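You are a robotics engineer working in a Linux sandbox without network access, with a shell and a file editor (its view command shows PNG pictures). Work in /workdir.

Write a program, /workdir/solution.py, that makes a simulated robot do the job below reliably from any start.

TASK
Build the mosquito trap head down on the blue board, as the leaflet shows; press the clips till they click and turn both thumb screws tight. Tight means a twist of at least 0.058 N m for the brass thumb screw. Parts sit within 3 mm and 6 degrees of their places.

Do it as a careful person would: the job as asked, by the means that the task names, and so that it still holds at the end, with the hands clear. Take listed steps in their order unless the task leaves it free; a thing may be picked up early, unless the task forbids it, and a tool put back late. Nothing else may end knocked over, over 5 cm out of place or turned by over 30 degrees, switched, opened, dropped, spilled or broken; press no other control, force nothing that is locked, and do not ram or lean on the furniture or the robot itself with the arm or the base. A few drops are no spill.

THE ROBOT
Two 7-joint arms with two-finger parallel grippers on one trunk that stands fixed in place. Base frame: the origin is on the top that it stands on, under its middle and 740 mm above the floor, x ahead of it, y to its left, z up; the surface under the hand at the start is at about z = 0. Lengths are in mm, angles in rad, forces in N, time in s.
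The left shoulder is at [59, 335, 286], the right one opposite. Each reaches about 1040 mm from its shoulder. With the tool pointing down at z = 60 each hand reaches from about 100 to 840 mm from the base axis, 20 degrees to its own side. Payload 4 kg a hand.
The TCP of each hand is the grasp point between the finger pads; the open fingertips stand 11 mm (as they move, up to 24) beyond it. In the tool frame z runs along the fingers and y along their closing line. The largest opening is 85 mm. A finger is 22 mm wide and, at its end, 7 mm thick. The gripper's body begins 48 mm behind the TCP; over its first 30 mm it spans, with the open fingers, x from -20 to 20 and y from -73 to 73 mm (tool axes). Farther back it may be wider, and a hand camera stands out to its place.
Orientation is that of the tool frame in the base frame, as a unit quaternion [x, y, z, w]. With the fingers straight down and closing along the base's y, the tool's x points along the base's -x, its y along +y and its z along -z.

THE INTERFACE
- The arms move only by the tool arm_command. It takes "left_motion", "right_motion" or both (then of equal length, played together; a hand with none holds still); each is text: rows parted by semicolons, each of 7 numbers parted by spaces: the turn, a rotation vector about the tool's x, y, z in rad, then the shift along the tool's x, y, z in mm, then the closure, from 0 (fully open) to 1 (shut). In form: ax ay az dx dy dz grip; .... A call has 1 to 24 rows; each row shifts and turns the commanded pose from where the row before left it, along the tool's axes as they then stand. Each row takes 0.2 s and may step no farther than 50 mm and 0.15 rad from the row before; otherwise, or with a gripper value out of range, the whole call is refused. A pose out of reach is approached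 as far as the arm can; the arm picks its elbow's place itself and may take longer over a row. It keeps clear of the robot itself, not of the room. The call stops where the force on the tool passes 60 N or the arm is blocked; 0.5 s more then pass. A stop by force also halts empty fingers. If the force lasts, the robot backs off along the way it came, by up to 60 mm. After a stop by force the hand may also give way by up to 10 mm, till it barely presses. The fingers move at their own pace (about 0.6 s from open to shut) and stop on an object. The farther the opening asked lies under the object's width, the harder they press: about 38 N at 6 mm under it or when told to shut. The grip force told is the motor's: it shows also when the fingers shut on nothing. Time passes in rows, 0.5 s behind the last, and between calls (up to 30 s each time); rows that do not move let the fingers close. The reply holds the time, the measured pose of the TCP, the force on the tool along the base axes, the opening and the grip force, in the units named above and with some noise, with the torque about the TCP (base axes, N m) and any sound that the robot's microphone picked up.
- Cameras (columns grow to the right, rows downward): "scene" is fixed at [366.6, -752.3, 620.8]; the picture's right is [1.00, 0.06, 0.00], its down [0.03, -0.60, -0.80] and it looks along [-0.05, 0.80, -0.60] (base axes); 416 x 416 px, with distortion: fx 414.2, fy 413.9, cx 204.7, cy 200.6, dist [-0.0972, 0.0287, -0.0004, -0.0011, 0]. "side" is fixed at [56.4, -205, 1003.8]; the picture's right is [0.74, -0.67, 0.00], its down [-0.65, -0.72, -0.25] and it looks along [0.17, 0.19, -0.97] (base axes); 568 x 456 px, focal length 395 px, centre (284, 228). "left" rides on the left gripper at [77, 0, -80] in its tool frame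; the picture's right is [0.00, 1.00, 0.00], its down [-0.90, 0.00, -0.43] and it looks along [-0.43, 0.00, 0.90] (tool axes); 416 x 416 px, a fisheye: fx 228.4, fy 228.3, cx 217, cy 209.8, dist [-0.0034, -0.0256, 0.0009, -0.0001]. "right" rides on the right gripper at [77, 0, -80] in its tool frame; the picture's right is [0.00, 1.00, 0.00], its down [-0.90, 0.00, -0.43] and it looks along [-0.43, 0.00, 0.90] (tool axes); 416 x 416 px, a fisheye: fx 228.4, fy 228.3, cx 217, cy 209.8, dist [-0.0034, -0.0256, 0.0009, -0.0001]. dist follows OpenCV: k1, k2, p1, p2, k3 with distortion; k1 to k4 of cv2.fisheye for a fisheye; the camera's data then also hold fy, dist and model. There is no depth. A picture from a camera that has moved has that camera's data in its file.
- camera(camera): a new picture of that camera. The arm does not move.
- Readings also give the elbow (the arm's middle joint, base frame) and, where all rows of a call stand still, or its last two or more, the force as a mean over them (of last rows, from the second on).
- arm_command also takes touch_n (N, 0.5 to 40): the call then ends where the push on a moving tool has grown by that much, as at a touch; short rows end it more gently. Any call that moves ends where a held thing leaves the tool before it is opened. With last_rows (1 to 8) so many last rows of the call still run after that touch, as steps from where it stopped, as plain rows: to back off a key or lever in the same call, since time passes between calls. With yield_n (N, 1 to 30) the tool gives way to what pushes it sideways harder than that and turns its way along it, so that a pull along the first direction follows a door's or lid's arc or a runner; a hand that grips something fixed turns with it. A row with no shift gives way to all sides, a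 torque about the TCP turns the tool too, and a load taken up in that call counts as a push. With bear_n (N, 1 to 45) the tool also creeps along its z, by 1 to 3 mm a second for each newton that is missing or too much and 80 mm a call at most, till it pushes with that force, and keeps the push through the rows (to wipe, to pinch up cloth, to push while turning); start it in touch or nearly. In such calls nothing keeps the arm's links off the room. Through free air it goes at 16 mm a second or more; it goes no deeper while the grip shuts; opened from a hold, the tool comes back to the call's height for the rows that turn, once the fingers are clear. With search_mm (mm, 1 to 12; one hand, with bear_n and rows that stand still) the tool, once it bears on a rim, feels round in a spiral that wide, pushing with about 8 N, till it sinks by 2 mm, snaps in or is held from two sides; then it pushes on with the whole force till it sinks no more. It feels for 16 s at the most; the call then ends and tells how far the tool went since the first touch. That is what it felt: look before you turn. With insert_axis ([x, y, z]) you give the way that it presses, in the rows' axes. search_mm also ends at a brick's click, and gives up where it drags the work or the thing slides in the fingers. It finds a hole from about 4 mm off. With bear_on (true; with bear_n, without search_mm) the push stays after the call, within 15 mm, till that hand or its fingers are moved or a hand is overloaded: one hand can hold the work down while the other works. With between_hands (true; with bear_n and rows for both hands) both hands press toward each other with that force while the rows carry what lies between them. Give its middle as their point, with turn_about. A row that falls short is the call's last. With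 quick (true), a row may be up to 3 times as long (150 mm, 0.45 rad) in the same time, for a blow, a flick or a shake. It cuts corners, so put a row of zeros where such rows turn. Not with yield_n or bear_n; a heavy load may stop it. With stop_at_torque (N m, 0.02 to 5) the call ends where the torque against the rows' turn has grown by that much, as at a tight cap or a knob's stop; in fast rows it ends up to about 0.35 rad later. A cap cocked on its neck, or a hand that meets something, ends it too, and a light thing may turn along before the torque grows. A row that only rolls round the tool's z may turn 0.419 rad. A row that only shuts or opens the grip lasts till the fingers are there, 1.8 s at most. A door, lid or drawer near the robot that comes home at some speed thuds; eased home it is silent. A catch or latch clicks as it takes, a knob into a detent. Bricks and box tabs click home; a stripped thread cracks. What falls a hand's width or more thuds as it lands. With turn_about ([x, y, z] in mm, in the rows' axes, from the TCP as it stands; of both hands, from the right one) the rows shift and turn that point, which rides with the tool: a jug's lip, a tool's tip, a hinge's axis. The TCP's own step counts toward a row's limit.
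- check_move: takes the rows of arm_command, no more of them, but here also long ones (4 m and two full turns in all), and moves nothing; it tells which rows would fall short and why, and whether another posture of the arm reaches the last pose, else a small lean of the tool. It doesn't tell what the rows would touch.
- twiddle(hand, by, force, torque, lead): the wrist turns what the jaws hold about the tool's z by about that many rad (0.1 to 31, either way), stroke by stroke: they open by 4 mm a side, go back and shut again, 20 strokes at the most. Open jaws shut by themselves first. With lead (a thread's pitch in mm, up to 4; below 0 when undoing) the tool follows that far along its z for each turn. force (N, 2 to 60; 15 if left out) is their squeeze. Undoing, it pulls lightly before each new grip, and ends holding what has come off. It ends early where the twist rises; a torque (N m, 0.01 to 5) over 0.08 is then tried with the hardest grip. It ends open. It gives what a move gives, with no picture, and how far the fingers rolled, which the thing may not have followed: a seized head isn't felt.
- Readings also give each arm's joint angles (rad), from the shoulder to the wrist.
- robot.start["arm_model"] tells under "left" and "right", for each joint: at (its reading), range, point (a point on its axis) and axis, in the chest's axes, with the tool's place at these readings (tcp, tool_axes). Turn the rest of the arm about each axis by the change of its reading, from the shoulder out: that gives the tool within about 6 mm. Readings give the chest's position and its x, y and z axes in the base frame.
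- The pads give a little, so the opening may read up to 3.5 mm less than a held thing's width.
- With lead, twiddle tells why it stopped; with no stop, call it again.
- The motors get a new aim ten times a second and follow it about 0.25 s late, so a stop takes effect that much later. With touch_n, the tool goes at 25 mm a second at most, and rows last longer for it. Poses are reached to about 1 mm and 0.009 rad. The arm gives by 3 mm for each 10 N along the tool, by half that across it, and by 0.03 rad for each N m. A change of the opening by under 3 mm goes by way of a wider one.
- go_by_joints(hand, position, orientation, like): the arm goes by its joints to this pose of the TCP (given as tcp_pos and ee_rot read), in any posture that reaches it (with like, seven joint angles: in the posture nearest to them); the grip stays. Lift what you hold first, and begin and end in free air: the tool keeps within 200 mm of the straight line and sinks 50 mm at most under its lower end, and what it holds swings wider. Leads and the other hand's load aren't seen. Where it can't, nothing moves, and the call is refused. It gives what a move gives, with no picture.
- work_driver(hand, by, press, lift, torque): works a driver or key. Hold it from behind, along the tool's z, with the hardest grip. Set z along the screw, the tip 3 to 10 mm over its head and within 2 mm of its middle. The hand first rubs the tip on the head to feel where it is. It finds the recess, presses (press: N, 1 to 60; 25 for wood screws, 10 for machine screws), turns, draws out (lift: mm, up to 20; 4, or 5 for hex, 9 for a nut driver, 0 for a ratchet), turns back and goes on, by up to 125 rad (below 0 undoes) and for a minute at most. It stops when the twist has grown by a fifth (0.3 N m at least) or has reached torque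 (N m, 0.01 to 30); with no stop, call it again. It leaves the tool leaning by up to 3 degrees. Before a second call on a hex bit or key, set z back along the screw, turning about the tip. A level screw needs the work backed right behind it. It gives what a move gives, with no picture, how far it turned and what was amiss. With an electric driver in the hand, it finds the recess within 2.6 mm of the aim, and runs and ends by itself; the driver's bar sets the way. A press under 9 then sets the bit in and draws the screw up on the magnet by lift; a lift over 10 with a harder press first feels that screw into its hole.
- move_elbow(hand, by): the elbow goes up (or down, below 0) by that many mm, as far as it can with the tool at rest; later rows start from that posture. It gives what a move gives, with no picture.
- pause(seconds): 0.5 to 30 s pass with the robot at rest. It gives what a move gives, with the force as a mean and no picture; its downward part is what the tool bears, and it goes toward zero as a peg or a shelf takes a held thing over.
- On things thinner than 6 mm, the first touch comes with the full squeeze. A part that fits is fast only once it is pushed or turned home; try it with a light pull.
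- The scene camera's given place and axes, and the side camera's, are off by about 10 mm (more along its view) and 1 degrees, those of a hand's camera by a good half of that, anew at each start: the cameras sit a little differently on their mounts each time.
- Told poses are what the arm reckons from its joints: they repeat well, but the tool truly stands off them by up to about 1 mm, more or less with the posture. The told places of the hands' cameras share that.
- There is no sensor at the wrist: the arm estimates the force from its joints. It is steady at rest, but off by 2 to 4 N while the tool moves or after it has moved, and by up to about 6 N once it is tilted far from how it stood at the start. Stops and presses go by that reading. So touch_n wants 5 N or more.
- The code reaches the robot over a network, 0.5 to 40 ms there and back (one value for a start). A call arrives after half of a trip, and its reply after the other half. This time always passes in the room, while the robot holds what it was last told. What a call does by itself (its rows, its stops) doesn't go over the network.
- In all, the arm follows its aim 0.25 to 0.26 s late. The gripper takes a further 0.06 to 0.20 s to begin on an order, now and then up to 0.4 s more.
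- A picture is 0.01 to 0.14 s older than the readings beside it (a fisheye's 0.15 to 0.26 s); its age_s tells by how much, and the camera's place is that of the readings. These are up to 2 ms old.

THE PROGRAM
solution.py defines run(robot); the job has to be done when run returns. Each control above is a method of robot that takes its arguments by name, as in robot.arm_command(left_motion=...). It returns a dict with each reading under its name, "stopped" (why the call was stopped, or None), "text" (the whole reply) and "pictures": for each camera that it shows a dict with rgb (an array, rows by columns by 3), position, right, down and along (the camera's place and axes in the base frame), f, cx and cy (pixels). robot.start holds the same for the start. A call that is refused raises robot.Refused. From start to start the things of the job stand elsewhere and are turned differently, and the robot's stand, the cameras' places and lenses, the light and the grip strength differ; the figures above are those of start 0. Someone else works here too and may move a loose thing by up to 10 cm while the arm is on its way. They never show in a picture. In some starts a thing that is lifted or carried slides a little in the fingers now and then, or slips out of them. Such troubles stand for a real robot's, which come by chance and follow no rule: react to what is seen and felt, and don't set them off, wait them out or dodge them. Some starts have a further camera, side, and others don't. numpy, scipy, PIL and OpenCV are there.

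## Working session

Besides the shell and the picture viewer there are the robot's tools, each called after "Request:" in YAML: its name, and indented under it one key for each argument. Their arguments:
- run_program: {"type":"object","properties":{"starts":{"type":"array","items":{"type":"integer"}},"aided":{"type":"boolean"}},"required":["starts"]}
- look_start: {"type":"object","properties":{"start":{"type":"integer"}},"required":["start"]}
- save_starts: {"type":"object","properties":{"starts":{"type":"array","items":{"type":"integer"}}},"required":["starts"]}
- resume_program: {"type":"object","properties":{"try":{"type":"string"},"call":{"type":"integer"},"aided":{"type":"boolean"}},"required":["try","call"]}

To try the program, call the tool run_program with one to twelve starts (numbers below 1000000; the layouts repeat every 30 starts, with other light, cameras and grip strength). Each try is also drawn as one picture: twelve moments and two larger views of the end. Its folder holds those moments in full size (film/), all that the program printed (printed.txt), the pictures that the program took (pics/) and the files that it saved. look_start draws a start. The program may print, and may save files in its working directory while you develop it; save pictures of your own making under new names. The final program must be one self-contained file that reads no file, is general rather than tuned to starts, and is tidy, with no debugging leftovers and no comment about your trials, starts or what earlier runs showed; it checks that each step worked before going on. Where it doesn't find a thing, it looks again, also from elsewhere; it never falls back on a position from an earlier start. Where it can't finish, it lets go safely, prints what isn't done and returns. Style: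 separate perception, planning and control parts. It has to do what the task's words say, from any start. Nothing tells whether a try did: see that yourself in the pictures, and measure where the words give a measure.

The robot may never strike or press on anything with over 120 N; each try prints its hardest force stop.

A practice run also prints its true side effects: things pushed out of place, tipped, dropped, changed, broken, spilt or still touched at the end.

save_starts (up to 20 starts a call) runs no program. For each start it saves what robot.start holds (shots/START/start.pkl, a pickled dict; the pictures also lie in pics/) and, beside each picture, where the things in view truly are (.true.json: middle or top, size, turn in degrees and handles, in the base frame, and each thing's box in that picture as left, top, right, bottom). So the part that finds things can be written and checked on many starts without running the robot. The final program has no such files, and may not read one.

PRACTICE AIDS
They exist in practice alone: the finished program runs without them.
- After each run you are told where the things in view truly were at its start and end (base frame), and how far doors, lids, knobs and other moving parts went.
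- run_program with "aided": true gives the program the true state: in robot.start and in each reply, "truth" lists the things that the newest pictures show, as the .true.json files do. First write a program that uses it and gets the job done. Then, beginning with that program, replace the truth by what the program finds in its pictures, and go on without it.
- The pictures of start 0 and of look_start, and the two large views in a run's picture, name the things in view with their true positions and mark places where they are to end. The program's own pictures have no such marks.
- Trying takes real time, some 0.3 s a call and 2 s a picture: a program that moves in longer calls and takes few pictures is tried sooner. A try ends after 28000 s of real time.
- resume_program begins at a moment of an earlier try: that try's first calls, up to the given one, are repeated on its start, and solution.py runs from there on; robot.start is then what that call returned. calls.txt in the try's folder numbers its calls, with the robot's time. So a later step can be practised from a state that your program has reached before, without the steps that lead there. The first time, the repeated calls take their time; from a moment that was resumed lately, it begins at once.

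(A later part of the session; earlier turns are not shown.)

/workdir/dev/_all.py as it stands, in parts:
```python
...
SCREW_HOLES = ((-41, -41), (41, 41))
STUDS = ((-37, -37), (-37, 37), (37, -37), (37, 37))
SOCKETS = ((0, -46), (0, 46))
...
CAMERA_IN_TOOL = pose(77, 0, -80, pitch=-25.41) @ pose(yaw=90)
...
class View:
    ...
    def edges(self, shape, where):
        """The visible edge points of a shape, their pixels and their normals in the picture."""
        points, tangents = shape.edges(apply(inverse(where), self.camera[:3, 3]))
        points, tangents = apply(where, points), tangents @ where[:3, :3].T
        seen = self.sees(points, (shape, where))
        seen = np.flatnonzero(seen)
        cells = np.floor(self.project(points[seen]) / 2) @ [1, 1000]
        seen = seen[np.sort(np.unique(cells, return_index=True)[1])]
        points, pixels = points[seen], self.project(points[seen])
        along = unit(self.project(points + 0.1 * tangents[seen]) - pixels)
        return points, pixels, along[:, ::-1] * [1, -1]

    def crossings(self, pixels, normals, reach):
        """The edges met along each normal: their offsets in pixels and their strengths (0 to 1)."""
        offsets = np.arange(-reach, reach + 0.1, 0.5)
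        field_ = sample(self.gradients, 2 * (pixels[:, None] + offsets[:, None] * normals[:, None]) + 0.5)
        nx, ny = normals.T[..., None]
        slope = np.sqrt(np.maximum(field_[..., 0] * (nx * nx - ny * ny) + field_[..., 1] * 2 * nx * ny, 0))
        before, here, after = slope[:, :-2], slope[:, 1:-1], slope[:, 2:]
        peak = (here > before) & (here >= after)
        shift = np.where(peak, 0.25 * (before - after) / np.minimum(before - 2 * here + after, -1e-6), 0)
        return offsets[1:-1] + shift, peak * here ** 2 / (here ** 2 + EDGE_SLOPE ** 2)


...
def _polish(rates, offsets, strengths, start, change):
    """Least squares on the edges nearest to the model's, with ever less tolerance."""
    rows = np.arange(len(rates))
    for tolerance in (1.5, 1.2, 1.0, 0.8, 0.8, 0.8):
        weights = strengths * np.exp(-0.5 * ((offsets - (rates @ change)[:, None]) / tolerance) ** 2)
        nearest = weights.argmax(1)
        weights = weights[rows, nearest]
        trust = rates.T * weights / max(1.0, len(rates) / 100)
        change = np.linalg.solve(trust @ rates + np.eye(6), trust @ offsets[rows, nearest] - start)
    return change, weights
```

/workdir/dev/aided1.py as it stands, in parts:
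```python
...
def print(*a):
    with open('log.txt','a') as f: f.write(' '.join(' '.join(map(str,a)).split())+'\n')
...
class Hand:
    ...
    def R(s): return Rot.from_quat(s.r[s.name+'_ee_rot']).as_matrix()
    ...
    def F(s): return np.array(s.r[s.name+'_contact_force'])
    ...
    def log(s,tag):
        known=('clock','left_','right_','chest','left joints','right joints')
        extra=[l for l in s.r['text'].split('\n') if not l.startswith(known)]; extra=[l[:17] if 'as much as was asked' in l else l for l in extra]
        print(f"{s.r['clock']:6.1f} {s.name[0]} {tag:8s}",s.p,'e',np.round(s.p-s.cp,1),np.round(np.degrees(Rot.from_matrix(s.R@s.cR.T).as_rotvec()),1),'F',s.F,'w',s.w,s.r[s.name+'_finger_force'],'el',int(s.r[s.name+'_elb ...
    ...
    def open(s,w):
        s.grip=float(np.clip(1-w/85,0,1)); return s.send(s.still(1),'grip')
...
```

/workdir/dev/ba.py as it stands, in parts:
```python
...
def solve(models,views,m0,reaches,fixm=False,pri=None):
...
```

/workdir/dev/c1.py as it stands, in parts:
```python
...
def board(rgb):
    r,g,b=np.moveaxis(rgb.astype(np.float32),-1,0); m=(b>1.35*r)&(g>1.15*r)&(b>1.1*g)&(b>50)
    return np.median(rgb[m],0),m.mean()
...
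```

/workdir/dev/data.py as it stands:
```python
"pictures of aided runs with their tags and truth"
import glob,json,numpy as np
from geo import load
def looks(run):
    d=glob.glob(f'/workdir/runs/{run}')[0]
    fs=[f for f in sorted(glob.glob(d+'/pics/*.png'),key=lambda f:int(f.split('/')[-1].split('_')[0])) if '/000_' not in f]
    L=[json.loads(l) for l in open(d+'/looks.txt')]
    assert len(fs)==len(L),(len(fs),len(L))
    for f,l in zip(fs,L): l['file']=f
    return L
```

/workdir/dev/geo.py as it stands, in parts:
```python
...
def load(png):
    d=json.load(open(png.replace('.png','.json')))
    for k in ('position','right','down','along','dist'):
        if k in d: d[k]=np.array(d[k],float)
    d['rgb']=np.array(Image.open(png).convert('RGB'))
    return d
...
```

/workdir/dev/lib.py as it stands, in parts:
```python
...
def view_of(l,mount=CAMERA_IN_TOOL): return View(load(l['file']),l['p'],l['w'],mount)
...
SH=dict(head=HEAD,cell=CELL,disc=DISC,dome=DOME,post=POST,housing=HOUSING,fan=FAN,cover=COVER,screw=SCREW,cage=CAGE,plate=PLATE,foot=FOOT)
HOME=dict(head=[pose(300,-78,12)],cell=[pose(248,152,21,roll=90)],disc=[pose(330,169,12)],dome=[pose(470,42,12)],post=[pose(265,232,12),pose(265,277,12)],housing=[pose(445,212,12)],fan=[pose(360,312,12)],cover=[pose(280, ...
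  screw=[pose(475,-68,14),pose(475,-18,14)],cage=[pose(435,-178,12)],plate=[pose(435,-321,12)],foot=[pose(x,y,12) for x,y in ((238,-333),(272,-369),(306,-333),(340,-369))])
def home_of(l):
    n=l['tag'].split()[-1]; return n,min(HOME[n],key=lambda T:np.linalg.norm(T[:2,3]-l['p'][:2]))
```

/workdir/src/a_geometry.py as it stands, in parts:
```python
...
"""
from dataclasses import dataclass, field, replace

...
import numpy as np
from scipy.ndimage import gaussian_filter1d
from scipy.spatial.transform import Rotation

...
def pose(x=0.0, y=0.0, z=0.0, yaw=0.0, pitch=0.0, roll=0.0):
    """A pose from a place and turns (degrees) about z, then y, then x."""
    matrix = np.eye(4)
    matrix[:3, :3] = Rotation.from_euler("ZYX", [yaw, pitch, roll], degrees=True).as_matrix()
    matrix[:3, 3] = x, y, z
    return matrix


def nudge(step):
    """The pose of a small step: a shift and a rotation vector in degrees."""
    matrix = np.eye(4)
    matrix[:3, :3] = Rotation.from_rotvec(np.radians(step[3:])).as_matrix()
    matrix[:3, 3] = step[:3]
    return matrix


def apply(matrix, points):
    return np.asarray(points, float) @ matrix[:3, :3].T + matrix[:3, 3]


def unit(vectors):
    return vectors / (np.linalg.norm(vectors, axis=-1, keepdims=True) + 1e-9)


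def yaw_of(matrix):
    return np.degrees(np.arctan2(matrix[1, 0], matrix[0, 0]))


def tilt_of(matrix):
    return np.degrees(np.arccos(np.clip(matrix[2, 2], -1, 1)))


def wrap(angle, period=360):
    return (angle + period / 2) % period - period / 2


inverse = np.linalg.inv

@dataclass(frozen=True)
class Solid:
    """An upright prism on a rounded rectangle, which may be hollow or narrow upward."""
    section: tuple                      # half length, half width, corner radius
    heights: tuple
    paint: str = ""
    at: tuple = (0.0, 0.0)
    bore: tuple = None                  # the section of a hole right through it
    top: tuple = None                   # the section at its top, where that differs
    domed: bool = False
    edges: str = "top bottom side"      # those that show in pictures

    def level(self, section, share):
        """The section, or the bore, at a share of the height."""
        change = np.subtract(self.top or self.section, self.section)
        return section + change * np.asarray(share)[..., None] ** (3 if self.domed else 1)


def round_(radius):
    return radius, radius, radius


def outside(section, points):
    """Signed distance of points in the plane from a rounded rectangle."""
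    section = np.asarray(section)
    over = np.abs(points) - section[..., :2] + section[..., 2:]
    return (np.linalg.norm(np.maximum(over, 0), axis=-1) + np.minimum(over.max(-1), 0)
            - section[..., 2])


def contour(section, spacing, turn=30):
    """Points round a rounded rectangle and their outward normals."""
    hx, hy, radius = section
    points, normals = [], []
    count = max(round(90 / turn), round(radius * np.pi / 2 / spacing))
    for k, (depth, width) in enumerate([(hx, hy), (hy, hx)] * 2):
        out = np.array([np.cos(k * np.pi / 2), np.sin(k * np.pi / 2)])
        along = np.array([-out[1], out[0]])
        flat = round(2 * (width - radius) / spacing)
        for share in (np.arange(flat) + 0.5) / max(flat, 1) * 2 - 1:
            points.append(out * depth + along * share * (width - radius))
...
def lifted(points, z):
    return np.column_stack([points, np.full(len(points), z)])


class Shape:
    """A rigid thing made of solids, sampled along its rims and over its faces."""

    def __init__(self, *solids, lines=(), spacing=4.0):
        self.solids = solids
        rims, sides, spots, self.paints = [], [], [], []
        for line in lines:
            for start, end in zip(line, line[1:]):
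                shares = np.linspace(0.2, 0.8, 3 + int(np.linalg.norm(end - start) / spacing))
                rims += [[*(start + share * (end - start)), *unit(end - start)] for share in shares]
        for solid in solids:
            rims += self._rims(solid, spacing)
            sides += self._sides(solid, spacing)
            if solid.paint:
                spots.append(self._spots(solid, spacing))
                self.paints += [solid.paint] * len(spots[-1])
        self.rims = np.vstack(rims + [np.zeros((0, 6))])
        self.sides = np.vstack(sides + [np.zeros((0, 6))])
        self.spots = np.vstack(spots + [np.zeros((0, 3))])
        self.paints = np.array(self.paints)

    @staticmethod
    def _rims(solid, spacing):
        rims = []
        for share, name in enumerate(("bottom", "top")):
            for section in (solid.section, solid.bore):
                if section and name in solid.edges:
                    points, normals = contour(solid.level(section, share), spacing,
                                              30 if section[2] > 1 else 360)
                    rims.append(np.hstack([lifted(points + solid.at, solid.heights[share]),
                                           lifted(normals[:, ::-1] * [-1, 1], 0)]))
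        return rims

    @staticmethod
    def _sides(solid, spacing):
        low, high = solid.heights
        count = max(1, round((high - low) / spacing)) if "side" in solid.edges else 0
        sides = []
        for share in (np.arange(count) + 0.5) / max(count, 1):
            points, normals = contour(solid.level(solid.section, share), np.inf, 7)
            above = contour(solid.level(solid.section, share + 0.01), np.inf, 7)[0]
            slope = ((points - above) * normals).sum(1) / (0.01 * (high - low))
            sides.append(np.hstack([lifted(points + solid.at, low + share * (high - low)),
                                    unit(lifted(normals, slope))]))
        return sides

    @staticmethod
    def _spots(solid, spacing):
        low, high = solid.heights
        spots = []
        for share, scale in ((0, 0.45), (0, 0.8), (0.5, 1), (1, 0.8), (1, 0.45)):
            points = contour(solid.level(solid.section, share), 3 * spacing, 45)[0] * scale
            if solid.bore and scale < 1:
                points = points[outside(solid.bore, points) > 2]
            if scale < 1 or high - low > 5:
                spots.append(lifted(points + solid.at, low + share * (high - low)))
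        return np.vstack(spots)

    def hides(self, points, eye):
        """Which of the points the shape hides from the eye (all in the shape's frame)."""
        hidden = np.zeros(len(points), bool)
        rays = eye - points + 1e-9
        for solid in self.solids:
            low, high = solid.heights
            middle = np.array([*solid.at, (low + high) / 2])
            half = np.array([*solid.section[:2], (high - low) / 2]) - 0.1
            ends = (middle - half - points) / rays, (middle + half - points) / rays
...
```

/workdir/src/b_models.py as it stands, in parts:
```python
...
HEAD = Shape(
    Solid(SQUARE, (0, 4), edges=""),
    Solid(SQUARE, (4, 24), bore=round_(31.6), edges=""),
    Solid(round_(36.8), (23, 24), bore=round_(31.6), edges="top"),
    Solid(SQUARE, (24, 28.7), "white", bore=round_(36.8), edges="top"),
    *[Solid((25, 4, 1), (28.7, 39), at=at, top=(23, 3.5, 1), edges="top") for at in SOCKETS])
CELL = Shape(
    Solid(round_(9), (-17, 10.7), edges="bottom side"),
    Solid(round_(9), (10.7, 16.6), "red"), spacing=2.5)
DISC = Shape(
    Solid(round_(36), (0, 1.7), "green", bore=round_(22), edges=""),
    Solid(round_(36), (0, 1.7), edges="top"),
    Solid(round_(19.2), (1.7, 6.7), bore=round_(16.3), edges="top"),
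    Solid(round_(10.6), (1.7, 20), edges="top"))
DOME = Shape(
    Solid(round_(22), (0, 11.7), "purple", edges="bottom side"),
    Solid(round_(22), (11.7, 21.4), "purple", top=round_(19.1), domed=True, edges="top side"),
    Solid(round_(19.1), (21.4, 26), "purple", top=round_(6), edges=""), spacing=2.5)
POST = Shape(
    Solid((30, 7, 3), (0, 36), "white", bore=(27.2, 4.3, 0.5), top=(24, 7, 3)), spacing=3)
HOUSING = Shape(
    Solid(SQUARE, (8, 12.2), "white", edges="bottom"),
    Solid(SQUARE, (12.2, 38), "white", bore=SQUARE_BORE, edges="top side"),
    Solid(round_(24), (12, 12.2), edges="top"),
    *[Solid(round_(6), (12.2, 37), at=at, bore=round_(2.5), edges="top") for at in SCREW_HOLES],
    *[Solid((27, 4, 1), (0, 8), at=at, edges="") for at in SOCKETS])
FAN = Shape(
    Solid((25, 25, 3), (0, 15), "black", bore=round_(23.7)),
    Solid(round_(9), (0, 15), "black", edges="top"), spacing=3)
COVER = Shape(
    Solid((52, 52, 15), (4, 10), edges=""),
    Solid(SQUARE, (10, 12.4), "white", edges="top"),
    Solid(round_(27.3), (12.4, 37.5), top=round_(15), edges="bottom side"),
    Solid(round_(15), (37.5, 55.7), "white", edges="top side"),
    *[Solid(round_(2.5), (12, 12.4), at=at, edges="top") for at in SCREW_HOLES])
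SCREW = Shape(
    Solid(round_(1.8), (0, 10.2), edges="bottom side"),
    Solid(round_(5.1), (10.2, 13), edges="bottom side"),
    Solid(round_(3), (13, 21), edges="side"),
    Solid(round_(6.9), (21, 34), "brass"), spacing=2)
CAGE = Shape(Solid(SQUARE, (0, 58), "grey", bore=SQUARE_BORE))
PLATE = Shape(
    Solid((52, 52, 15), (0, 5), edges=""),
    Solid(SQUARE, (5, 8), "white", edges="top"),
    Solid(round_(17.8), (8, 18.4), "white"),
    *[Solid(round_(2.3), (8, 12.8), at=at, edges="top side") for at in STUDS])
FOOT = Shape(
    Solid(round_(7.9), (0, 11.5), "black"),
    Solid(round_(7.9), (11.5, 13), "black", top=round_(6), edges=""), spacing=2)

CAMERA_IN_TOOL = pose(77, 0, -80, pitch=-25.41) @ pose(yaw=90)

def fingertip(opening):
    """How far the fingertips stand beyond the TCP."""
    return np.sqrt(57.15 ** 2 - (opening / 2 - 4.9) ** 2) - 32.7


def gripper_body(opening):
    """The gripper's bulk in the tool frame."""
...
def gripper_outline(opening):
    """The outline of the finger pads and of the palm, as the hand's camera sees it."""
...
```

```bash
cd /workdir/src; cat > c_perception.py <<'E'
# ======================================================================================
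# Perception
# ======================================================================================

EDGE_SLOPE = 7.0        # grey levels per pixel at which an edge counts half
SWARM = np.random.default_rng(0).standard_normal((900, 6))

# Ranges of log green, log red/green and log blue/green, each less that of the blue board.
PAINTS = {
    "board": ((-0.8, 0.3), (-0.08, 0.08), (-0.06, 0.06)),
    "white": ((0.05, 1.3), (0.29, 0.44), (-0.34, -0.20)),
    "grey": ((-0.4, 0.55), (0.16, 0.32), (-0.25, -0.11)),
    "black": ((-3.0, -0.4), (0.1, 0.5), (-0.4, -0.05)),
    "green": ((-0.8, 0.45), (-0.8, 0.2), (-0.9, -0.42)),
    "purple": ((-0.5, 0.5), (0.2, 0.7), (0.0, 0.35)),
    "red": ((-1.6, 0.1), (0.8, 2.5), (-0.5, 0.1)),
    "brass": ((-0.8, 1.0), (0.35, 0.85), (-2.0, -0.82)),
}


def sample(image, pixels):
    """Values of an image at pixels (an array of one or more rows of column, row pairs)."""
    flat = pixels.reshape(-1, pixels.shape[-2], 2).astype(np.float32)
    values = cv2.remap(image, flat, None, cv2.INTER_LINEAR)
    return values.reshape(*pixels.shape[:-1], *image.shape[2:])


def across(gradients, normals):
    """The square of a picture's slope along the normals, less that along the edge."""
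    nx, ny = np.moveaxis(normals, -1, 0)
    return gradients[..., 0] * (nx * nx - ny * ny) + gradients[..., 1] * 2 * nx * ny


def thinned(count, most):
    return np.unique(np.linspace(0, count - 1, min(count, most)).astype(int))


class View:
    """A hand camera's picture, with the places of the camera and of what hides things in it."""

    def __init__(self, picture, tcp, opening, mount):
        self.picture, self.opening = picture, opening
        self.tool = pose(*tcp)
        axes = np.column_stack([picture["right"], picture["down"], picture["along"]])
        self.tool[:3, :3] = Rotation.from_matrix(axes).as_matrix() @ CAMERA_IN_TOOL[:3, :3].T
        self.camera = self.tool @ mount
        self.obstacles = [(gripper_body(opening), self.tool)]
        rgb = picture["rgb"].astype(np.float32)
        fine = cv2.GaussianBlur(cv2.resize(rgb, None, fx=2, fy=2, interpolation=cv2.INTER_CUBIC), (0, 0), 1.0)
        dx, dy = (cv2.Sobel(fine, cv2.CV_32F, k, 1 - k) / 4 for k in (1, 0))
        self.gradients = np.dstack([(dx * dx - dy * dy).mean(2), (2 * dx * dy).mean(2)])
        red, green, blue = np.moveaxis(np.log(cv2.GaussianBlur(rgb, (0, 0), 0.7) + 4), -1, 0)
        colours = np.dstack([green, red - green, blue - green])
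        bluish = (red < green - 0.2) & (blue > green + 0.1) & (blue > 3.8)
        self.colours = colours - (np.median(colours[bluish], axis=0) if bluish.sum() > 300
                                  else np.float32([4.6, -0.4, 0.29]))
        self._maps = {}

    def paint(self, name):
        """How well each pixel matches a paint, from 0 to 1."""
        if name not in self._maps:
            low, high = np.float32(PAINTS[name]).T
            beyond = (self.colours - np.clip(self.colours, low, high)) / np.float32([0.15, 0.05, 0.05])
            self._maps[name] = np.exp(-(beyond ** 2).sum(2))
        return self._maps[name]

    def ridges(self, blur):
        """The picture's edges, with their directions, spread over some pixels."""
        if blur not in self._maps:
            even = self.gradients / (np.linalg.norm(self.gradients, axis=2, keepdims=True)
                                     + 2 * EDGE_SLOPE ** 2)
            even = cv2.resize(even, None, fx=0.5, fy=0.5, interpolation=cv2.INTER_AREA)
            self._maps[blur] = cv2.GaussianBlur(even, (0, 0), blur) * (0.6 + 0.6 * blur)
        return self._maps[blur]

    def project(self, points):
        lens = self.picture
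        x, y, z = np.moveaxis(apply(inverse(self.camera), points).astype(np.float32), -1, 0)
        radius = np.hypot(x, y) + 1e-6
        angle = np.minimum(np.arctan2(radius, z), 1.4)
        scale = angle * np.polyval(np.float32([*lens["dist"][::-1], 1]), angle ** 2) / radius
        return np.stack([lens["cx"] + lens["f"] * x * scale, lens["cy"] + lens["fy"] * y * scale], -1)

    def sees(self, points, *things):
        """Which points are in the picture and hidden neither by obstacles nor by the things."""
        pixels = self.project(points)
        seen = ((pixels > 4) & (pixels < np.array(self.colours.shape[1::-1]) - 5)).all(1)
        for shape, where in (*things, *self.obstacles):
            back = inverse(where)
            seen[seen] = ~shape.hides(apply(back, points[seen]), apply(back, self.camera[:3, 3]))
        return seen

    def edges(self, shape, where):
        """The visible edge points of a shape, their pixels and their normals in the picture."""
        points, tangents = shape.edges(apply(inverse(where), self.camera[:3, 3]))
        points, tangents = apply(where, points), tangents @ where[:3, :3].T
        seen = np.flatnonzero(self.sees(points, (shape, where)))
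        cells = np.floor(self.project(points[seen]) / 2) @ [1, 1000]
        seen = seen[np.sort(np.unique(cells, return_index=True)[1])]
        pixels = self.project(points[seen])
        along = unit(self.project(points[seen] + 0.3 * tangents[seen]) - pixels)
        return points[seen], pixels, along[:, ::-1] * [1, -1]

    def spots(self, shape, where):
        """The visible painted points of a shape, by paint."""
        points = apply(where, shape.spots)
        seen = self.sees(points, (shape, where))
        return {name: points[seen & (shape.paints == name)] for name in np.unique(shape.paints[seen])}

    def painted(self, shape, where):
        """The share of a shape's visible faces that show its paint."""
        matches = [sample(self.paint(name), self.project(points))
                   for name, points in self.spots(shape, where).items()]
        return np.concatenate(matches).mean() if matches else 0.0

    def scorer(self, shape, where):
        """A function that rates many moves of a shape at once, by the edges and paints they meet."""
        points, _, normals = self.edges(shape, where)
        keep = thinned(len(points), 120)
        spots = {name: each[thinned(len(each), 25)] for name, each in self.spots(shape, where).items()}

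        def score(moves, blur):
            def moved(each):
                return self.project(each @ moves[:, :3, :3].transpose(0, 2, 1) + moves[:, None, :3, 3])
            total = np.zeros(len(moves))
            if len(keep):
                met = across(sample(self.ridges(blur), moved(points[keep])), normals[keep])
                total += np.clip(met, 0, 1).mean(1)
            for name, each in spots.items():
                total += 0.4 / len(spots) * sample(self.paint(name), moved(each)).mean(1)
            return total
        return score

    def crossings(self, pixels, normals, reach=5):
        """The edges met along each normal: their offsets in pixels and their strengths (0 to 1)."""
        offsets = np.arange(-reach, reach + 0.1, 0.5)
        along = pixels[:, None] + offsets[:, None] * normals[:, None]
        slope = np.sqrt(np.maximum(across(sample(self.gradients, 2 * along + 0.5), normals[:, None]), 0))
        before, here, after = slope[:, :-2], slope[:, 1:-1], slope[:, 2:]
        peak = (here > before) & (here >= after)
        shift = np.where(peak, 0.25 * (before - after) / np.minimum(before - 2 * here + after, -1e-6), 0)
        return offsets[1:-1] + shift, peak * here ** 2 / (here ** 2 + EDGE_SLOPE ** 2)


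def align(sightings, spread):
    """The small step that lays models on the pictures.

    Each sighting is a view, a shape, the shape's pose and the frame in which the step is made.
    The spread is the step's expected size along and about that frame's axes. Returns the step,
    the share of the models' edges that the pictures confirm, and the number of edge points.
    """
    spread = np.asarray(spread, float)
    guess, weights = np.zeros(6), np.zeros(0)
    for stage in range(3):
        rates, crossings = [], []
        for view, shape, where, frame in sightings:
            moved = frame @ nudge(guess * spread)
            points, pixels, normals = view.edges(shape, moved @ inverse(frame) @ where)
            if len(points):
                probes = frame @ nudge((guess + 0.1 * np.eye(6)) * spread) @ inverse(moved)
                rates.append(np.column_stack([((view.project(apply(probe, points)) - pixels) * normals).sum(1)
                                              for probe in probes]) / 0.1)
                crossings.append(view.crossings(pixels, normals))
        if sum(map(len, rates)) < 8:
            return guess * spread, 0.0, 0
        rates = np.vstack(rates)
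        if stage == 0:
            guess = _swarm(sightings, spread, np.percentile(np.linalg.norm(rates, axis=1), 80))
        else:
            guess, weights = _polish(rates, *map(np.vstack, zip(*crossings)), guess)
    return guess * spread, weights.mean(), len(weights)


def _swarm(sightings, spread, scatter):
    """Tries many steps, in ever narrower swarms round the best ones so far."""
    scorers = [(view.scorer(shape, where), frame) for view, shape, where, frame in sightings]
    leaders, width = np.zeros((1, 6)), 1.3
    while True:
        trials = np.vstack([leaders, np.resize(leaders, SWARM.shape) + width * SWARM])
        blur = min((1, 1.5, 2.5, 4), key=lambda each: abs(each - 0.25 * width * scatter))
        steps = nudge(trials * spread)
        scores = np.mean([score(frame @ steps @ inverse(frame), blur) for score, frame in scorers], axis=0)
        leaders = trials[np.argsort(0.005 * (trials ** 2).sum(1) - scores)[:12]]
        if width * scatter < 2:
            return leaders[0]
        width *= 0.5


def _polish(rates, offsets, strengths, start):
    """Least squares on the edges nearest to the model's, with ever less tolerance."""
    rows, change = np.arange(len(rates)), np.zeros(6)
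    for tolerance in (1.5, 1.2, 1.0, 0.8, 0.8, 0.8):
        weights = strengths * np.exp(-0.5 * ((offsets - (rates @ change)[:, None]) / tolerance) ** 2)
        nearest = weights.argmax(1)
        weights = weights[rows, nearest]
        trust = rates.T * weights / max(0.5, len(rates) / 200)
        change = np.linalg.solve(trust @ rates + np.eye(6), trust @ offsets[rows, nearest] - start)
    return start + change, weights


def calibrate(views):
    """The camera's place on the tool, from the gripper's outline at several openings."""
    sightings = []
    for view in views:
        bare = copy(view)
        bare.obstacles = []
        sightings.append((bare, gripper_outline(view.opening), view.tool, view.camera))
    step, support, _ = align(sightings, (4, 4, 7, 0.35, 0.35, 0.35))
    return inverse(views[0].tool) @ views[0].camera @ inverse(nudge(step)), support


E
python - <<'E'
s=open('a_geometry.py').read()
a=s.index('def nudge'); b=s.index('def apply')
s=s[:a]+'''def nudge(steps):
    """The poses of small steps, each a shift and a rotation vector in degrees."""
    steps = np.asarray(steps, float)
    matrices = np.tile(np.eye(4), (*steps.shape[:-1], 1, 1))
    matrices[..., :3, :3] = Rotation.from_rotvec(np.radians(steps[..., 3:])).as_matrix()
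    matrices[..., :3, 3] = steps[..., :3]
    return matrices


'''+s[b:]
s=s.replace("from dataclasses import","from copy import copy\nfrom dataclasses import").replace("from scipy.ndimage import gaussian_filter1d\n","")
open('a_geometry.py','w').write(s)
E
cd ../dev; cat > cal1.py <<'E'
from lib import *
import pickle,time
M=pickle.load(open('mounts.pkl','rb')); MC={}
for s in range(1,9):
    L=looks(f'022_start{s}'); st=pickle.load(open(f'../shots/{s}/start.pkl','rb'))
    for h in ('left','right'):
        vs=[View(st['pictures'][h],st[h+'_tcp_pos'],st[h+'_grip_width'],CAMERA_IN_TOOL)]
        vs+=[view_of([l for l in L if l['cam']==h and l['tag']==t][0]) for t in (('pre cell','pre fan') if h=='left' else ('pre screw','stack'))]
        t=time.time(); m,q=calibrate(vs); t=time.time()-t; MC[s,h]=m
        E=m@inverse(M[s,h])
        print(s,h,round(q,2),'err at tip',apply(E,[0,0,30.])-[0,0,30],'at 90',apply(E,[0,0,90.])-[0,0,90],'rot',np.degrees(Rotation.from_matrix(E[:3,:3]).as_rotvec()),round(t,2))
pickle.dump(MC,open('mcal.pkl','wb'))
E
python cal1.py
```

```text
1 left 0.81 err at tip [-0.59  0.04 -0.1 ] at 90 [-0.82  0.12 -0.1 ] rot [-0.08 -0.22 -0.04] 0.16
1 right 0.78 err at tip [-0.37 -0.14 -0.26] at 90 [-0.72 -0.03 -0.26] rot [-0.1  -0.34  0.05] 0.16
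2 left 0.8 err at tip [-1.04 -0.14 -0.17] at 90 [-1.26  0.16 -0.17] rot [-0.29 -0.21  0.05] 0.17
2 right 0.78 err at tip [ 0.28 -0.34 -0.12] at 90 [ 0.38 -0.27 -0.12] rot [-0.06  0.1  -0.02] 0.16
3 left 0.76 err at tip [0.18 0.19 0.04] at 90 [0.01 0.25 0.04] rot [-0.06 -0.16 -0.11] 0.16
3 right 0.79 err at tip [-0.03 -0.28  0.09] at 90 [-0.4  -0.01  0.08] rot [-0.26 -0.36 -0.26] 0.16
4 left 0.83 err at tip [-0.44  0.14  0.  ] at 90 [-0.58  0.04  0.  ] rot [ 0.1  -0.13 -0.21] 0.16
4 right 0.81 err at tip [-0.12 -0.35  0.51] at 90 [-0.75 -0.3   0.5 ] rot [-0.05 -0.6   0.13] 0.16
5 left 0.83 err at tip [-0.6  -0.35  0.37] at 90 [-0.61 -0.31  0.37] rot [-0.04 -0.01  0.08] 0.16
5 right 0.8 err at tip [ 0.37  0.1  -0.28] at 90 [ 0.09  0.21 -0.28] rot [-0.1  -0.27  0.1 ] 0.16
6 left 0.8 err at tip [-0.16 -0.07  0.03] at 90 [-0.23 -0.04  0.03] rot [-0.02 -0.06  0.04] 0.17
6 right 0.82 err at tip [ 0.06 -0.41 -0.43] at 90 [-0.37 -0.33 -0.43] rot [-0.07 -0.41 -0.11] 0.16
7 left 0.8 err at tip [-0.33 -0.47  0.28] at 90 [-0.51 -0.24  0.28] rot [-0.22 -0.17 -0.07] 0.16
7 right 0.83 err at tip [ 0.1   0.02 -0.47] at 90 [-0.34  0.11 -0.48] rot [-0.08 -0.42 -0.1 ] 0.16
8 left 0.82 err at tip [-0.56 -0.09 -0.19] at 90 [-0.64 -0.2  -0.19] rot [ 0.11 -0.07  0.11] 0.16
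8 right 0.75 err at tip [-0.36 -0.31 -0.07] at 90 [-1.   -0.28 -0.07] rot [-0.03 -0.61  0.12] 0.16
```

```bash
cd /workdir/src; python - <<'E'
s=open('a_geometry.py').read()
a=s.index('class Shape:'); 
s=s[:a]+'''class Shape:
    """A rigid thing: its solids with their poses, and samples of its rims, sides and faces.

    Rims are points with tangents, sides points with normals, spots points with a paint.
    """

    def __init__(self, *solids, lines=(), spacing=4.0):
        self.solids = [(solid, np.eye(4)) for solid in solids]
        rims, sides, spots, paints = [np.zeros((0, 6))], [np.zeros((0, 6))], [np.zeros((0, 3))], []
        for line in lines:
            for start, end in zip(line, line[1:]):
                shares = np.linspace(0.2, 0.8, 3 + int(np.linalg.norm(end - start) / spacing))
                rims += [[*(start + share * (end - start)), *unit(end - start)] for share in shares]
        for solid in solids:
            rims += solid.rims(spacing)
            sides += solid.sides(spacing)
            if solid.paint:
                spots.append(solid.spots(spacing))
                paints += [solid.paint] * len(spots[-1])
        self.rims, self.sides, self.spots = map(np.vstack, (rims, sides, spots))
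        self.paints = np.array(paints, str)

    @classmethod
    def joined(cls, *things):
        """One shape made of several, each given with its pose."""
        whole = cls()
        for shape, where in things:
            whole.solids += [(solid, where @ own) for solid, own in shape.solids]
            for name in ("rims", "sides"):
                points, vectors = np.hsplit(getattr(shape, name), 2)
                placed = np.hstack([apply(where, points), vectors @ where[:3, :3].T])
                setattr(whole, name, np.vstack([getattr(whole, name), placed]))
            whole.spots = np.vstack([whole.spots, apply(where, shape.spots)])
            whole.paints = np.concatenate([whole.paints, shape.paints])
        return whole

    def hides(self, points, eye):
        """Which of the points the shape hides from the eye (all in the shape's frame)."""
        hidden = np.zeros(len(points), bool)
        for solid, where in self.solids:
            turn, origin = where[:3, :3], where[:3, 3]
            hidden[~hidden] = solid.hides((points[~hidden] - origin) @ turn, (eye - origin) @ turn)
        return hidden

    def distance(self, points):
        """How far the points lie outside the shape; below zero inside it."""
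        return np.min([solid.distance((points - where[:3, 3]) @ where[:3, :3])
                       for solid, where in self.solids], axis=0)

    def edges(self, eye):
        """Points on the rims and on the outline seen from the eye, with their tangents."""
        sight = unit(eye - self.sides[:, :3])
        grazed = np.abs((sight * self.sides[:, 3:]).sum(1)) < 0.061
        tangents = unit(np.cross(self.sides[grazed, 3:], sight[grazed]))
        return (np.vstack([self.rims[:, :3], self.sides[grazed, :3]]),
                np.vstack([self.rims[:, 3:], tangents]))


'''
a=s.index('@dataclass(frozen=True)\nclass Solid'); b=s.index('def round_'); c=s.index('class Shape:')
solid=s[a:b].rstrip()+'''

    def rims(self, spacing):
        rims = []
        for share, name in enumerate(("bottom", "top")):
            for section in (self.section, self.bore):
                if section and name in self.edges:
                    points, normals = contour(self.level(section, share), spacing,
                                              30 if section[2] > 1 else 360)
                    rims.append(np.hstack([lifted(points + self.at, self.heights[share]),
                                           lifted(normals[:, ::-1] * [-1, 1], 0)]))
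        return rims

    def sides(self, spacing):
        low, high = self.heights
        count = max(1, round((high - low) / spacing)) if "side" in self.edges else 0
        sides = []
        for share in (np.arange(count) + 0.5) / max(count, 1):
            points, normals = contour(self.level(self.section, share), np.inf, 7)
            above = contour(self.level(self.section, share + 0.01), np.inf, 7)[0]
            slope = ((points - above) * normals).sum(1) / (0.01 * (high - low))
            sides.append(np.hstack([lifted(points + self.at, low + share * (high - low)),
                                    unit(lifted(normals, slope))]))
        return sides

    def spots(self, spacing):
        low, high = self.heights
        spots = []
        for share, scale in ((0, 0.45), (0, 0.8), (0.5, 1), (1, 0.8), (1, 0.45)):
            points = contour(self.level(self.section, share), 3 * spacing, 45)[0] * scale
            if self.bore and scale < 1:
                points = points[outside(self.bore, points) > 2]
            if scale < 1 or high - low > 5:
                spots.append(lifted(points + self.at, low + share * (high - low)))
        if self.bore:
            spots.append(lifted(contour(self.level(self.bore, 0.6), 3 * spacing, 45)[0] + self.at,
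                                low + 0.6 * (high - low)))
        return np.vstack(spots)

    def distance(self, points):
        low, high = self.heights
        flat, z = points[:, :2] - self.at, points[:, 2]
        shares = np.clip((z - low) / (high - low), 0, 1)
        sideways = outside(self.level(self.section, shares), flat)
        if self.bore:
            sideways = np.maximum(sideways, -outside(self.level(self.bore, shares), flat))
        return np.maximum(sideways, np.maximum(low - z, z - high))

    def hides(self, points, eye):
        low, high = self.heights
        middle = np.array([*self.at, (low + high) / 2])
        half = np.array([*self.section[:2], (high - low) / 2]) - 0.1
        rays = eye - points + 1e-9
        ends = (middle - half - points) / rays, (middle + half - points) / rays
        enter, leave = np.maximum(np.minimum(*ends).max(1), 0), np.maximum(*ends).min(1)
        met = enter < leave
        if met.any():
            along = np.linspace(enter[met], leave[met], 7, axis=1)[..., None]
            path = points[met, None] + along * rays[met, None] - middle
            shares = path[..., 2] / (high - low) + 0.5
            hit = outside(self.level(self.section, shares), path[..., :2]).min(1) < -0.3
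            if self.bore:
                hit &= outside(self.level(self.bore, shares), path[..., :2]).max(1) > 0.3
            met[met] = hit
        return met


'''
s=s[:a]+s[b:c]+solid+s[c:]
open('a_geometry.py','w').write(s)

s=open('b_models.py').read()
def rep(a,b):
    global s
    assert a in s,a
    s=s.replace(a,b)
rep('''CELL = Shape(
    Solid(round_(9), (-17, 10.7), edges="bottom side"),
    Solid(round_(9), (10.7, 16.6), "red"), spacing=2.5)''','''CELL_AXIS = pose(z=9, roll=90)
CELL = Shape.joined((Shape(
    Solid(round_(9), (-17, 10.7), edges="bottom side"),
    Solid(round_(9), (10.7, 16.6), "red"), spacing=2.5), CELL_AXIS))''')
rep('''CAMERA_IN_TOOL =''','''
def turns(step, about=np.eye(4)):
    """The turns by multiples of a step about the z axis of a frame."""
    return tuple(about @ pose(yaw=angle) @ inverse(about) for angle in range(0, 360, step))


@dataclass(frozen=True, eq=False)
class Part:
    """A kind of part. Its frame is upright as in the trap, with the origin under its middle."""
    name: str
    shape: Shape
    size: tuple             # its half length, half width and height
    period: int             # the least turn about z after which it is the same; 0 if round
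    count: int = 1


PARTS = {part.name: part for part in (
    Part("head", HEAD, (55, 55, 39), 180),
    Part("cell", CELL, (9, 17, 18), 360),
    Part("disc", DISC, (36, 36, 20), 0),
    Part("dome", DOME, (22, 22, 26), 0),
    Part("post", POST, (30, 7, 36), 180, 2),
    Part("housing", HOUSING, (55, 55, 38), 180),
    Part("fan", FAN, (25, 25, 15), 90),
    Part("cover", COVER, (55, 55, 56), 180),
    Part("screw", SCREW, (7, 7, 34), 0, 2),
    Part("cage", CAGE, (55, 55, 58), 90),
    Part("plate", PLATE, (55, 55, 19), 90),
    Part("foot", FOOT, (8, 8, 13), 0, 4))}

BOARD_TOP = 12.0
CAMERA_IN_TOOL =''')
open('b_models.py','w').write(s)

s=open('c_perception.py').read()
s+='''@dataclass
class Fit:
    """A pose found for a shape, with the shares of its edges and paint that the picture confirms."""
    pose: np.ndarray
    support: float
    paint: float
    points: int

    @property
    def quality(self):
        return self.support * min(1.0, 0.25 + self.paint) * min(1.0, self.points / 15)


def fit(view, shape, where, spread, frame=None):
    """Refines a shape's pose; the spread is along the frame's axes, or the base's at the pose."""
    frame = pose(*where[:3, 3]) if frame is None else frame
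    step, support, points = align([(view, shape, where, frame)], spread)
    where = frame @ nudge(step) @ inverse(frame) @ where
    return Fit(where, support, view.painted(shape, where), points)


def search(view, part, places, rest, period):
    """Where a part may lie in a view, best first. The places are the middles of tiles."""
    radius = np.hypot(*part.size[:2])
    pace = min(4.0, radius / 4)
    offsets = np.arange(-TILE / 2 + pace / 2, TILE / 2, pace)
    moves = nudge([(x, y, 0, 0, 0, 0) for x in offsets for y in offsets])
    yaws = np.linspace(0, period, max(1, round(np.radians(period) * radius / 2 / pace)), endpoint=False)
    guesses = []
    for place in places:
        if _shows_paint(view, part, pose(*place) @ rest, moves):
            rated = []
            for yaw in yaws:
                where = pose(*place, yaw) @ rest
                scores = view.scorer(part.shape, where)(moves, 1.5)
                rated.append((scores.max(), moves[scores.argmax()] @ where))
            guesses += sorted(rated, key=lambda each: -each[0])[:2]
    guesses.sort(key=lambda each: -each[0])
    fits = [fit(view, part.shape, where, (2, 2, 1.2, 0.5, 0.5, 4)) for _, where in guesses[:4 + 3 * part.count]]
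    return sorted(fits, key=lambda each: -each.quality)


def _shows_paint(view, part, where, moves):
    """Whether enough of the part's paint shows anywhere in a tile."""
    for name, points in view.spots(part.shape, where).items():
        pixels = view.project(points[thinned(len(points), 30)] + moves[:, None, :3, 3])
        if sample(view.paint(name), pixels).mean(1).max() > 0.45:
            return True
    return False


'''
s=s.replace("SWARM = np","TILE = 48.0             # side of the squares in which the board is searched\nSWARM = np")
open('c_perception.py','w').write(s)
E
cd ../dev; sed -i 's/pose(248,152,21,roll=90)/pose(248,152,12)/' lib.py; cat > s1.py <<'E'
from lib import *
import pickle,time,sys
MC=pickle.load(open('mcal.pkl','rb'))
def survey(s):
    fs=sorted(f for f in glob.glob(f'../runs/020_start{s}/pics/*.png') if '/000_' not in f)[:2]; out=[]
    for f in fs:
        p=load(f); R=np.column_stack([p['right'],p['down'],p['along']])@CAMERA_IN_TOOL[:3,:3].T
        out.append(View(p,p['position']-R@[77,0,-80],85,MC[s,f.split('_')[-1][:-4]]))
    return out
if __name__=='__main__':
  for s in map(int,sys.argv[1:]):
    vs=survey(s)
    for n,part in PARTS.items():
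        t=time.time(); F=[]
        for v in vs:
            places=[(x,y,12) for x in np.arange(200,520,TILE) for y in np.arange(-384,400,TILE) if abs(y-v.tool[1,3])<260]
            F+=search(v,part,places,np.eye(4),part.period)
        F.sort(key=lambda f:-f.quality); out=[]
        for f in F:
            if all(np.linalg.norm(f.pose[:2,3]-g.pose[:2,3])>8 for g in out): out.append(f)
        err=lambda f:min(np.linalg.norm(f.pose[:2,3]-T[:2,3]) for T in HOME[n])
        print(s,f'{n:8s}{time.time()-t:4.1f}s',' | '.join(f"{'OK' if err(f)<6 else '--'} {err(f):.1f} y{wrap(yaw_of(f.pose),part.period or 360):.0f} s{f.support:.2f} p{f.paint:.2f} n{f.points} q{f.quality:.2f}" for f in out[:part.count+1]))
E
python s1.py 1 2
```

```text
1 head     5.3s OK 1.0 y0 s0.82 p1.00 n264 q0.82 | -- 327.0 y-0 s0.42 p1.00 n278 q0.42
1 cell     0.1s OK 3.1 y0 s0.78 p0.60 n54 q0.66
1 disc     0.1s OK 1.3 y0 s0.80 p1.00 n126 q0.80
1 dome     0.2s OK 1.4 y-0 s0.76 p1.00 n65 q0.76 | -- 28.7 y-0 s0.27 p0.46 n61 q0.19
1 post     1.9s OK 1.5 y0 s0.88 p0.84 n108 q0.88 | OK 1.2 y0 s0.93 p0.57 n123 q0.76 | -- 270.6 y-7 s0.41 p1.00 n100 q0.41
1 housing  6.2s OK 1.1 y0 s0.88 p1.00 n286 q0.88 | -- 326.3 y0 s0.43 p0.95 n298 q0.43
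1 fan      0.6s OK 0.7 y0 s0.64 p0.99 n182 q0.64 | -- 536.5 y2 s0.27 p0.56 n168 q0.22
1 cover    4.8s OK 1.2 y0 s0.85 p1.00 n186 q0.85 | -- 175.5 y-90 s0.57 p1.00 n176 q0.57
1 screw    0.2s OK 2.1 y0 s0.59 p0.83 n31 q0.59 | -- 11.4 y0 s0.57 p0.81 n31 q0.57 | OK 1.5 y-0 s0.61 p0.68 n33 q0.57
1 cage     0.5s OK 0.6 y0 s0.70 p0.82 n307 q0.70 | -- 396.7 y0 s0.47 p0.31 n306 q0.26
1 plate    2.5s OK 1.0 y0 s0.75 p1.00 n169 q0.75 | -- 175.1 y0 s0.62 p1.00 n166 q0.62
1 foot     0.4s OK 1.3 y0 s0.82 p0.84 n27 q0.82 | OK 1.7 y0 s0.82 p0.91 n30 q0.82 | OK 1.6 y0 s0.82 p0.79 n28 q0.82 | OK 1.4 y0 s0.79 p0.92 n28 q0.79 | -- 643.1 y0 s0.56 p1.00 n28 q0.56
2 head     5.9s OK 0.6 y0 s0.85 p1.00 n262 q0.85 | -- 327.0 y-0 s0.39 p1.00 n282 q0.39
2 cell     0.1s OK 2.8 y-0 s0.70 p0.60 n51 q0.60
2 disc     0.1s OK 1.4 y0 s0.75 p1.00 n128 q0.75
2 dome     0.2s OK 0.8 y0 s0.73 p1.00 n68 q0.73 | -- 23.0 y0 s0.37 p0.58 n65 q0.31
2 post     2.2s OK 1.6 y-0 s0.84 p0.88 n103 q0.84 | OK 1.9 y0 s0.88 p0.57 n127 q0.72 | -- 272.9 y14 s0.46 p1.00 n101 q0.46
2 housing  6.5s OK 1.4 y-0 s0.84 p0.99 n289 q0.84 | -- 327.4 y89 s0.42 p0.94 n295 q0.42
2 fan      0.6s OK 1.8 y0 s0.54 p1.00 n176 q0.54 | -- 535.2 y2 s0.29 p0.51 n165 q0.22
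2 cover    5.2s OK 0.7 y0 s0.87 p1.00 n182 q0.87 | -- 174.5 y-90 s0.60 p1.00 n178 q0.60
2 screw    0.2s OK 0.8 y-0 s0.62 p0.83 n33 q0.62 | OK 1.5 y-0 s0.55 p0.74 n32 q0.55 | -- 10.6 y0 s0.42 p0.84 n33 q0.42
2 cage     0.4s OK 0.6 y0 s0.73 p0.81 n304 q0.73 | -- 17.8 y0 s0.32 p0.55 n300 q0.26
2 plate    2.6s OK 0.9 y0 s0.78 p1.00 n168 q0.78 | -- 176.4 y0 s0.60 p1.00 n170 q0.60
2 foot     0.4s OK 0.7 y-0 s0.87 p0.95 n29 q0.87 | OK 0.6 y0 s0.85 p0.95 n28 q0.85 | OK 0.6 y0 s0.85 p0.92 n30 q0.85 | OK 0.5 y0 s0.84 p0.91 n33 q0.84 | -- 643.3 y0 s0.52 p1.00 n31 q0.52
```

```bash
cd /workdir/dev; cat > h1.py <<'E'
from lib import *
import pickle,time,sys
MC=pickle.load(open('mcal.pkl','rb'))
SEAT=dict(cell=4,disc=24,dome=26.7,post=28.8,housing=57,fan=69.2,cover=85.2,screw=93,cage=97.8,plate=151.6,foot=159.6)
AT=dict(post=list(SOCKETS),screw=list(SCREW_HOLES),foot=list(STUDS))
NAME=dict(cell='cell',disc='disc',dome='dome',post='post',housing='housing',fan='square fan',cover='cover',screw='screw',cage='cage',plate='plate',foot='foot',head='lamp head')
def truth(l,n,p):
    c=[t for t in l['truth'] if NAME[n] in t['name']]
    return min(c,key=lambda t:np.linalg.norm(np.array(t['centre'])-p)) if c else None
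R={}; rng=np.random.default_rng(0)
for s in range(1,9):
    L=looks(f'022_start{s}'); built=[(HEAD,np.eye(4))]; cnt={}; S=pose(300,-78,12)
    for i,l in enumerate(L):
        if l['cam']=='scene' or ' ' not in l['tag']: continue
        kind,n=l['tag'].split(); part=PARTS[n]; v=view_of(l,MC[s,l['cam']]); mid=[0,0,part.size[2]/2]
        if s==5 and i>30: break
        if kind=='pre':
            T=home_of(l)[1]; f=fit(v,part.shape,pose(*rng.normal(0,3,2))@T@pose(yaw=rng.normal(0,3)),(4,4,.7,.5,.5,4)); P=f.pose
            e=np.r_[(f.pose-T)[:3,3],wrap(yaw_of(f.pose))*(part.period>0)]
        if kind=='lifted':
            tool=v.tool.copy(); tool[2,3]-=25; G=inverse(tool)@P
        if kind in('lifted','hover'):
            f=fit(v,part.shape,v.tool@G,(2,.7,2,1.5,3,1.5),v.tool@pose(z=fingertip(v.opening)-6)); t=truth(l,n,f.pose[:3,3])
            e=np.r_[apply(f.pose,mid)-t['centre'],tilt_of(f.pose)-t['tilt']]
        if kind=='placed':
            k=cnt[n]=cnt.get(n,-1)+1; seat=pose(*AT.get(n,[(0,0)])[k],SEAT[n])
            v.obstacles.append((Shape.joined(*built),S)); g=fit(v,part.shape,S@seat,(1.5,1.5,1.5,1.5,1.5,2)); v.obstacles.pop(); d=inverse(S@seat)@g.pose
            R.setdefault(('seated',n),[]).append([*d[:3,3],tilt_of(d),g.support,g.paint,g.points])
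            built.append((part.shape,seat)); f=fit(v,Shape.joined(*built),S,(2,2,.7,.3,.3,1.5)); S=f.pose
            t=truth(l,'head',S[:3,3]) or t0; t0=t; e=np.r_[S[:3,3]-[*t['centre'][:2],12],yaw_of(S)-t['yaw']-90]
        R.setdefault((kind,n),[]).append([*e,f.support,f.paint,f.points])
        if np.abs(e[:3]).max()>2.2: print('!!',s,i,l['tag'],e,round(f.support,2))
for k in sorted(R,key=lambda k:k[0]):
    a=np.array(R[k]); print(f'{k[0]:7s}{k[1]:8s}','mean',a[:,:4].mean(0).round(1),'sd',a[:,:4].std(0).round(1),'min s,p,n',a[:,4:].min(0),'med',np.median(a[:,4:6],0))
E
time python h1.py; grep -h -m3 -i -A3 "check\b\|fall short\|would" ../runs/0*/log.txt ../runs/0*/printed.txt | cut -c1-400 | head -20
```

```text
!! 1 2 hover cell [ 0.13 -0.54  2.67 -6.63] 0.61Traceback (most recent call last):
  File "/workdir/dev/h1.py", line 30, in <module>
    t=truth(l,'head',S[:3,3]) or t0; t0=t; e=np.r_[S[:3,3]-[*t['centre'][:2],12],yaw_of(S)-t['yaw']-90]
                                 ^^
NameError: name 't0' is not defined. Did you mean: 't'?

real	0m0.890s
user	0m0.925s
sys	0m0.126s
```

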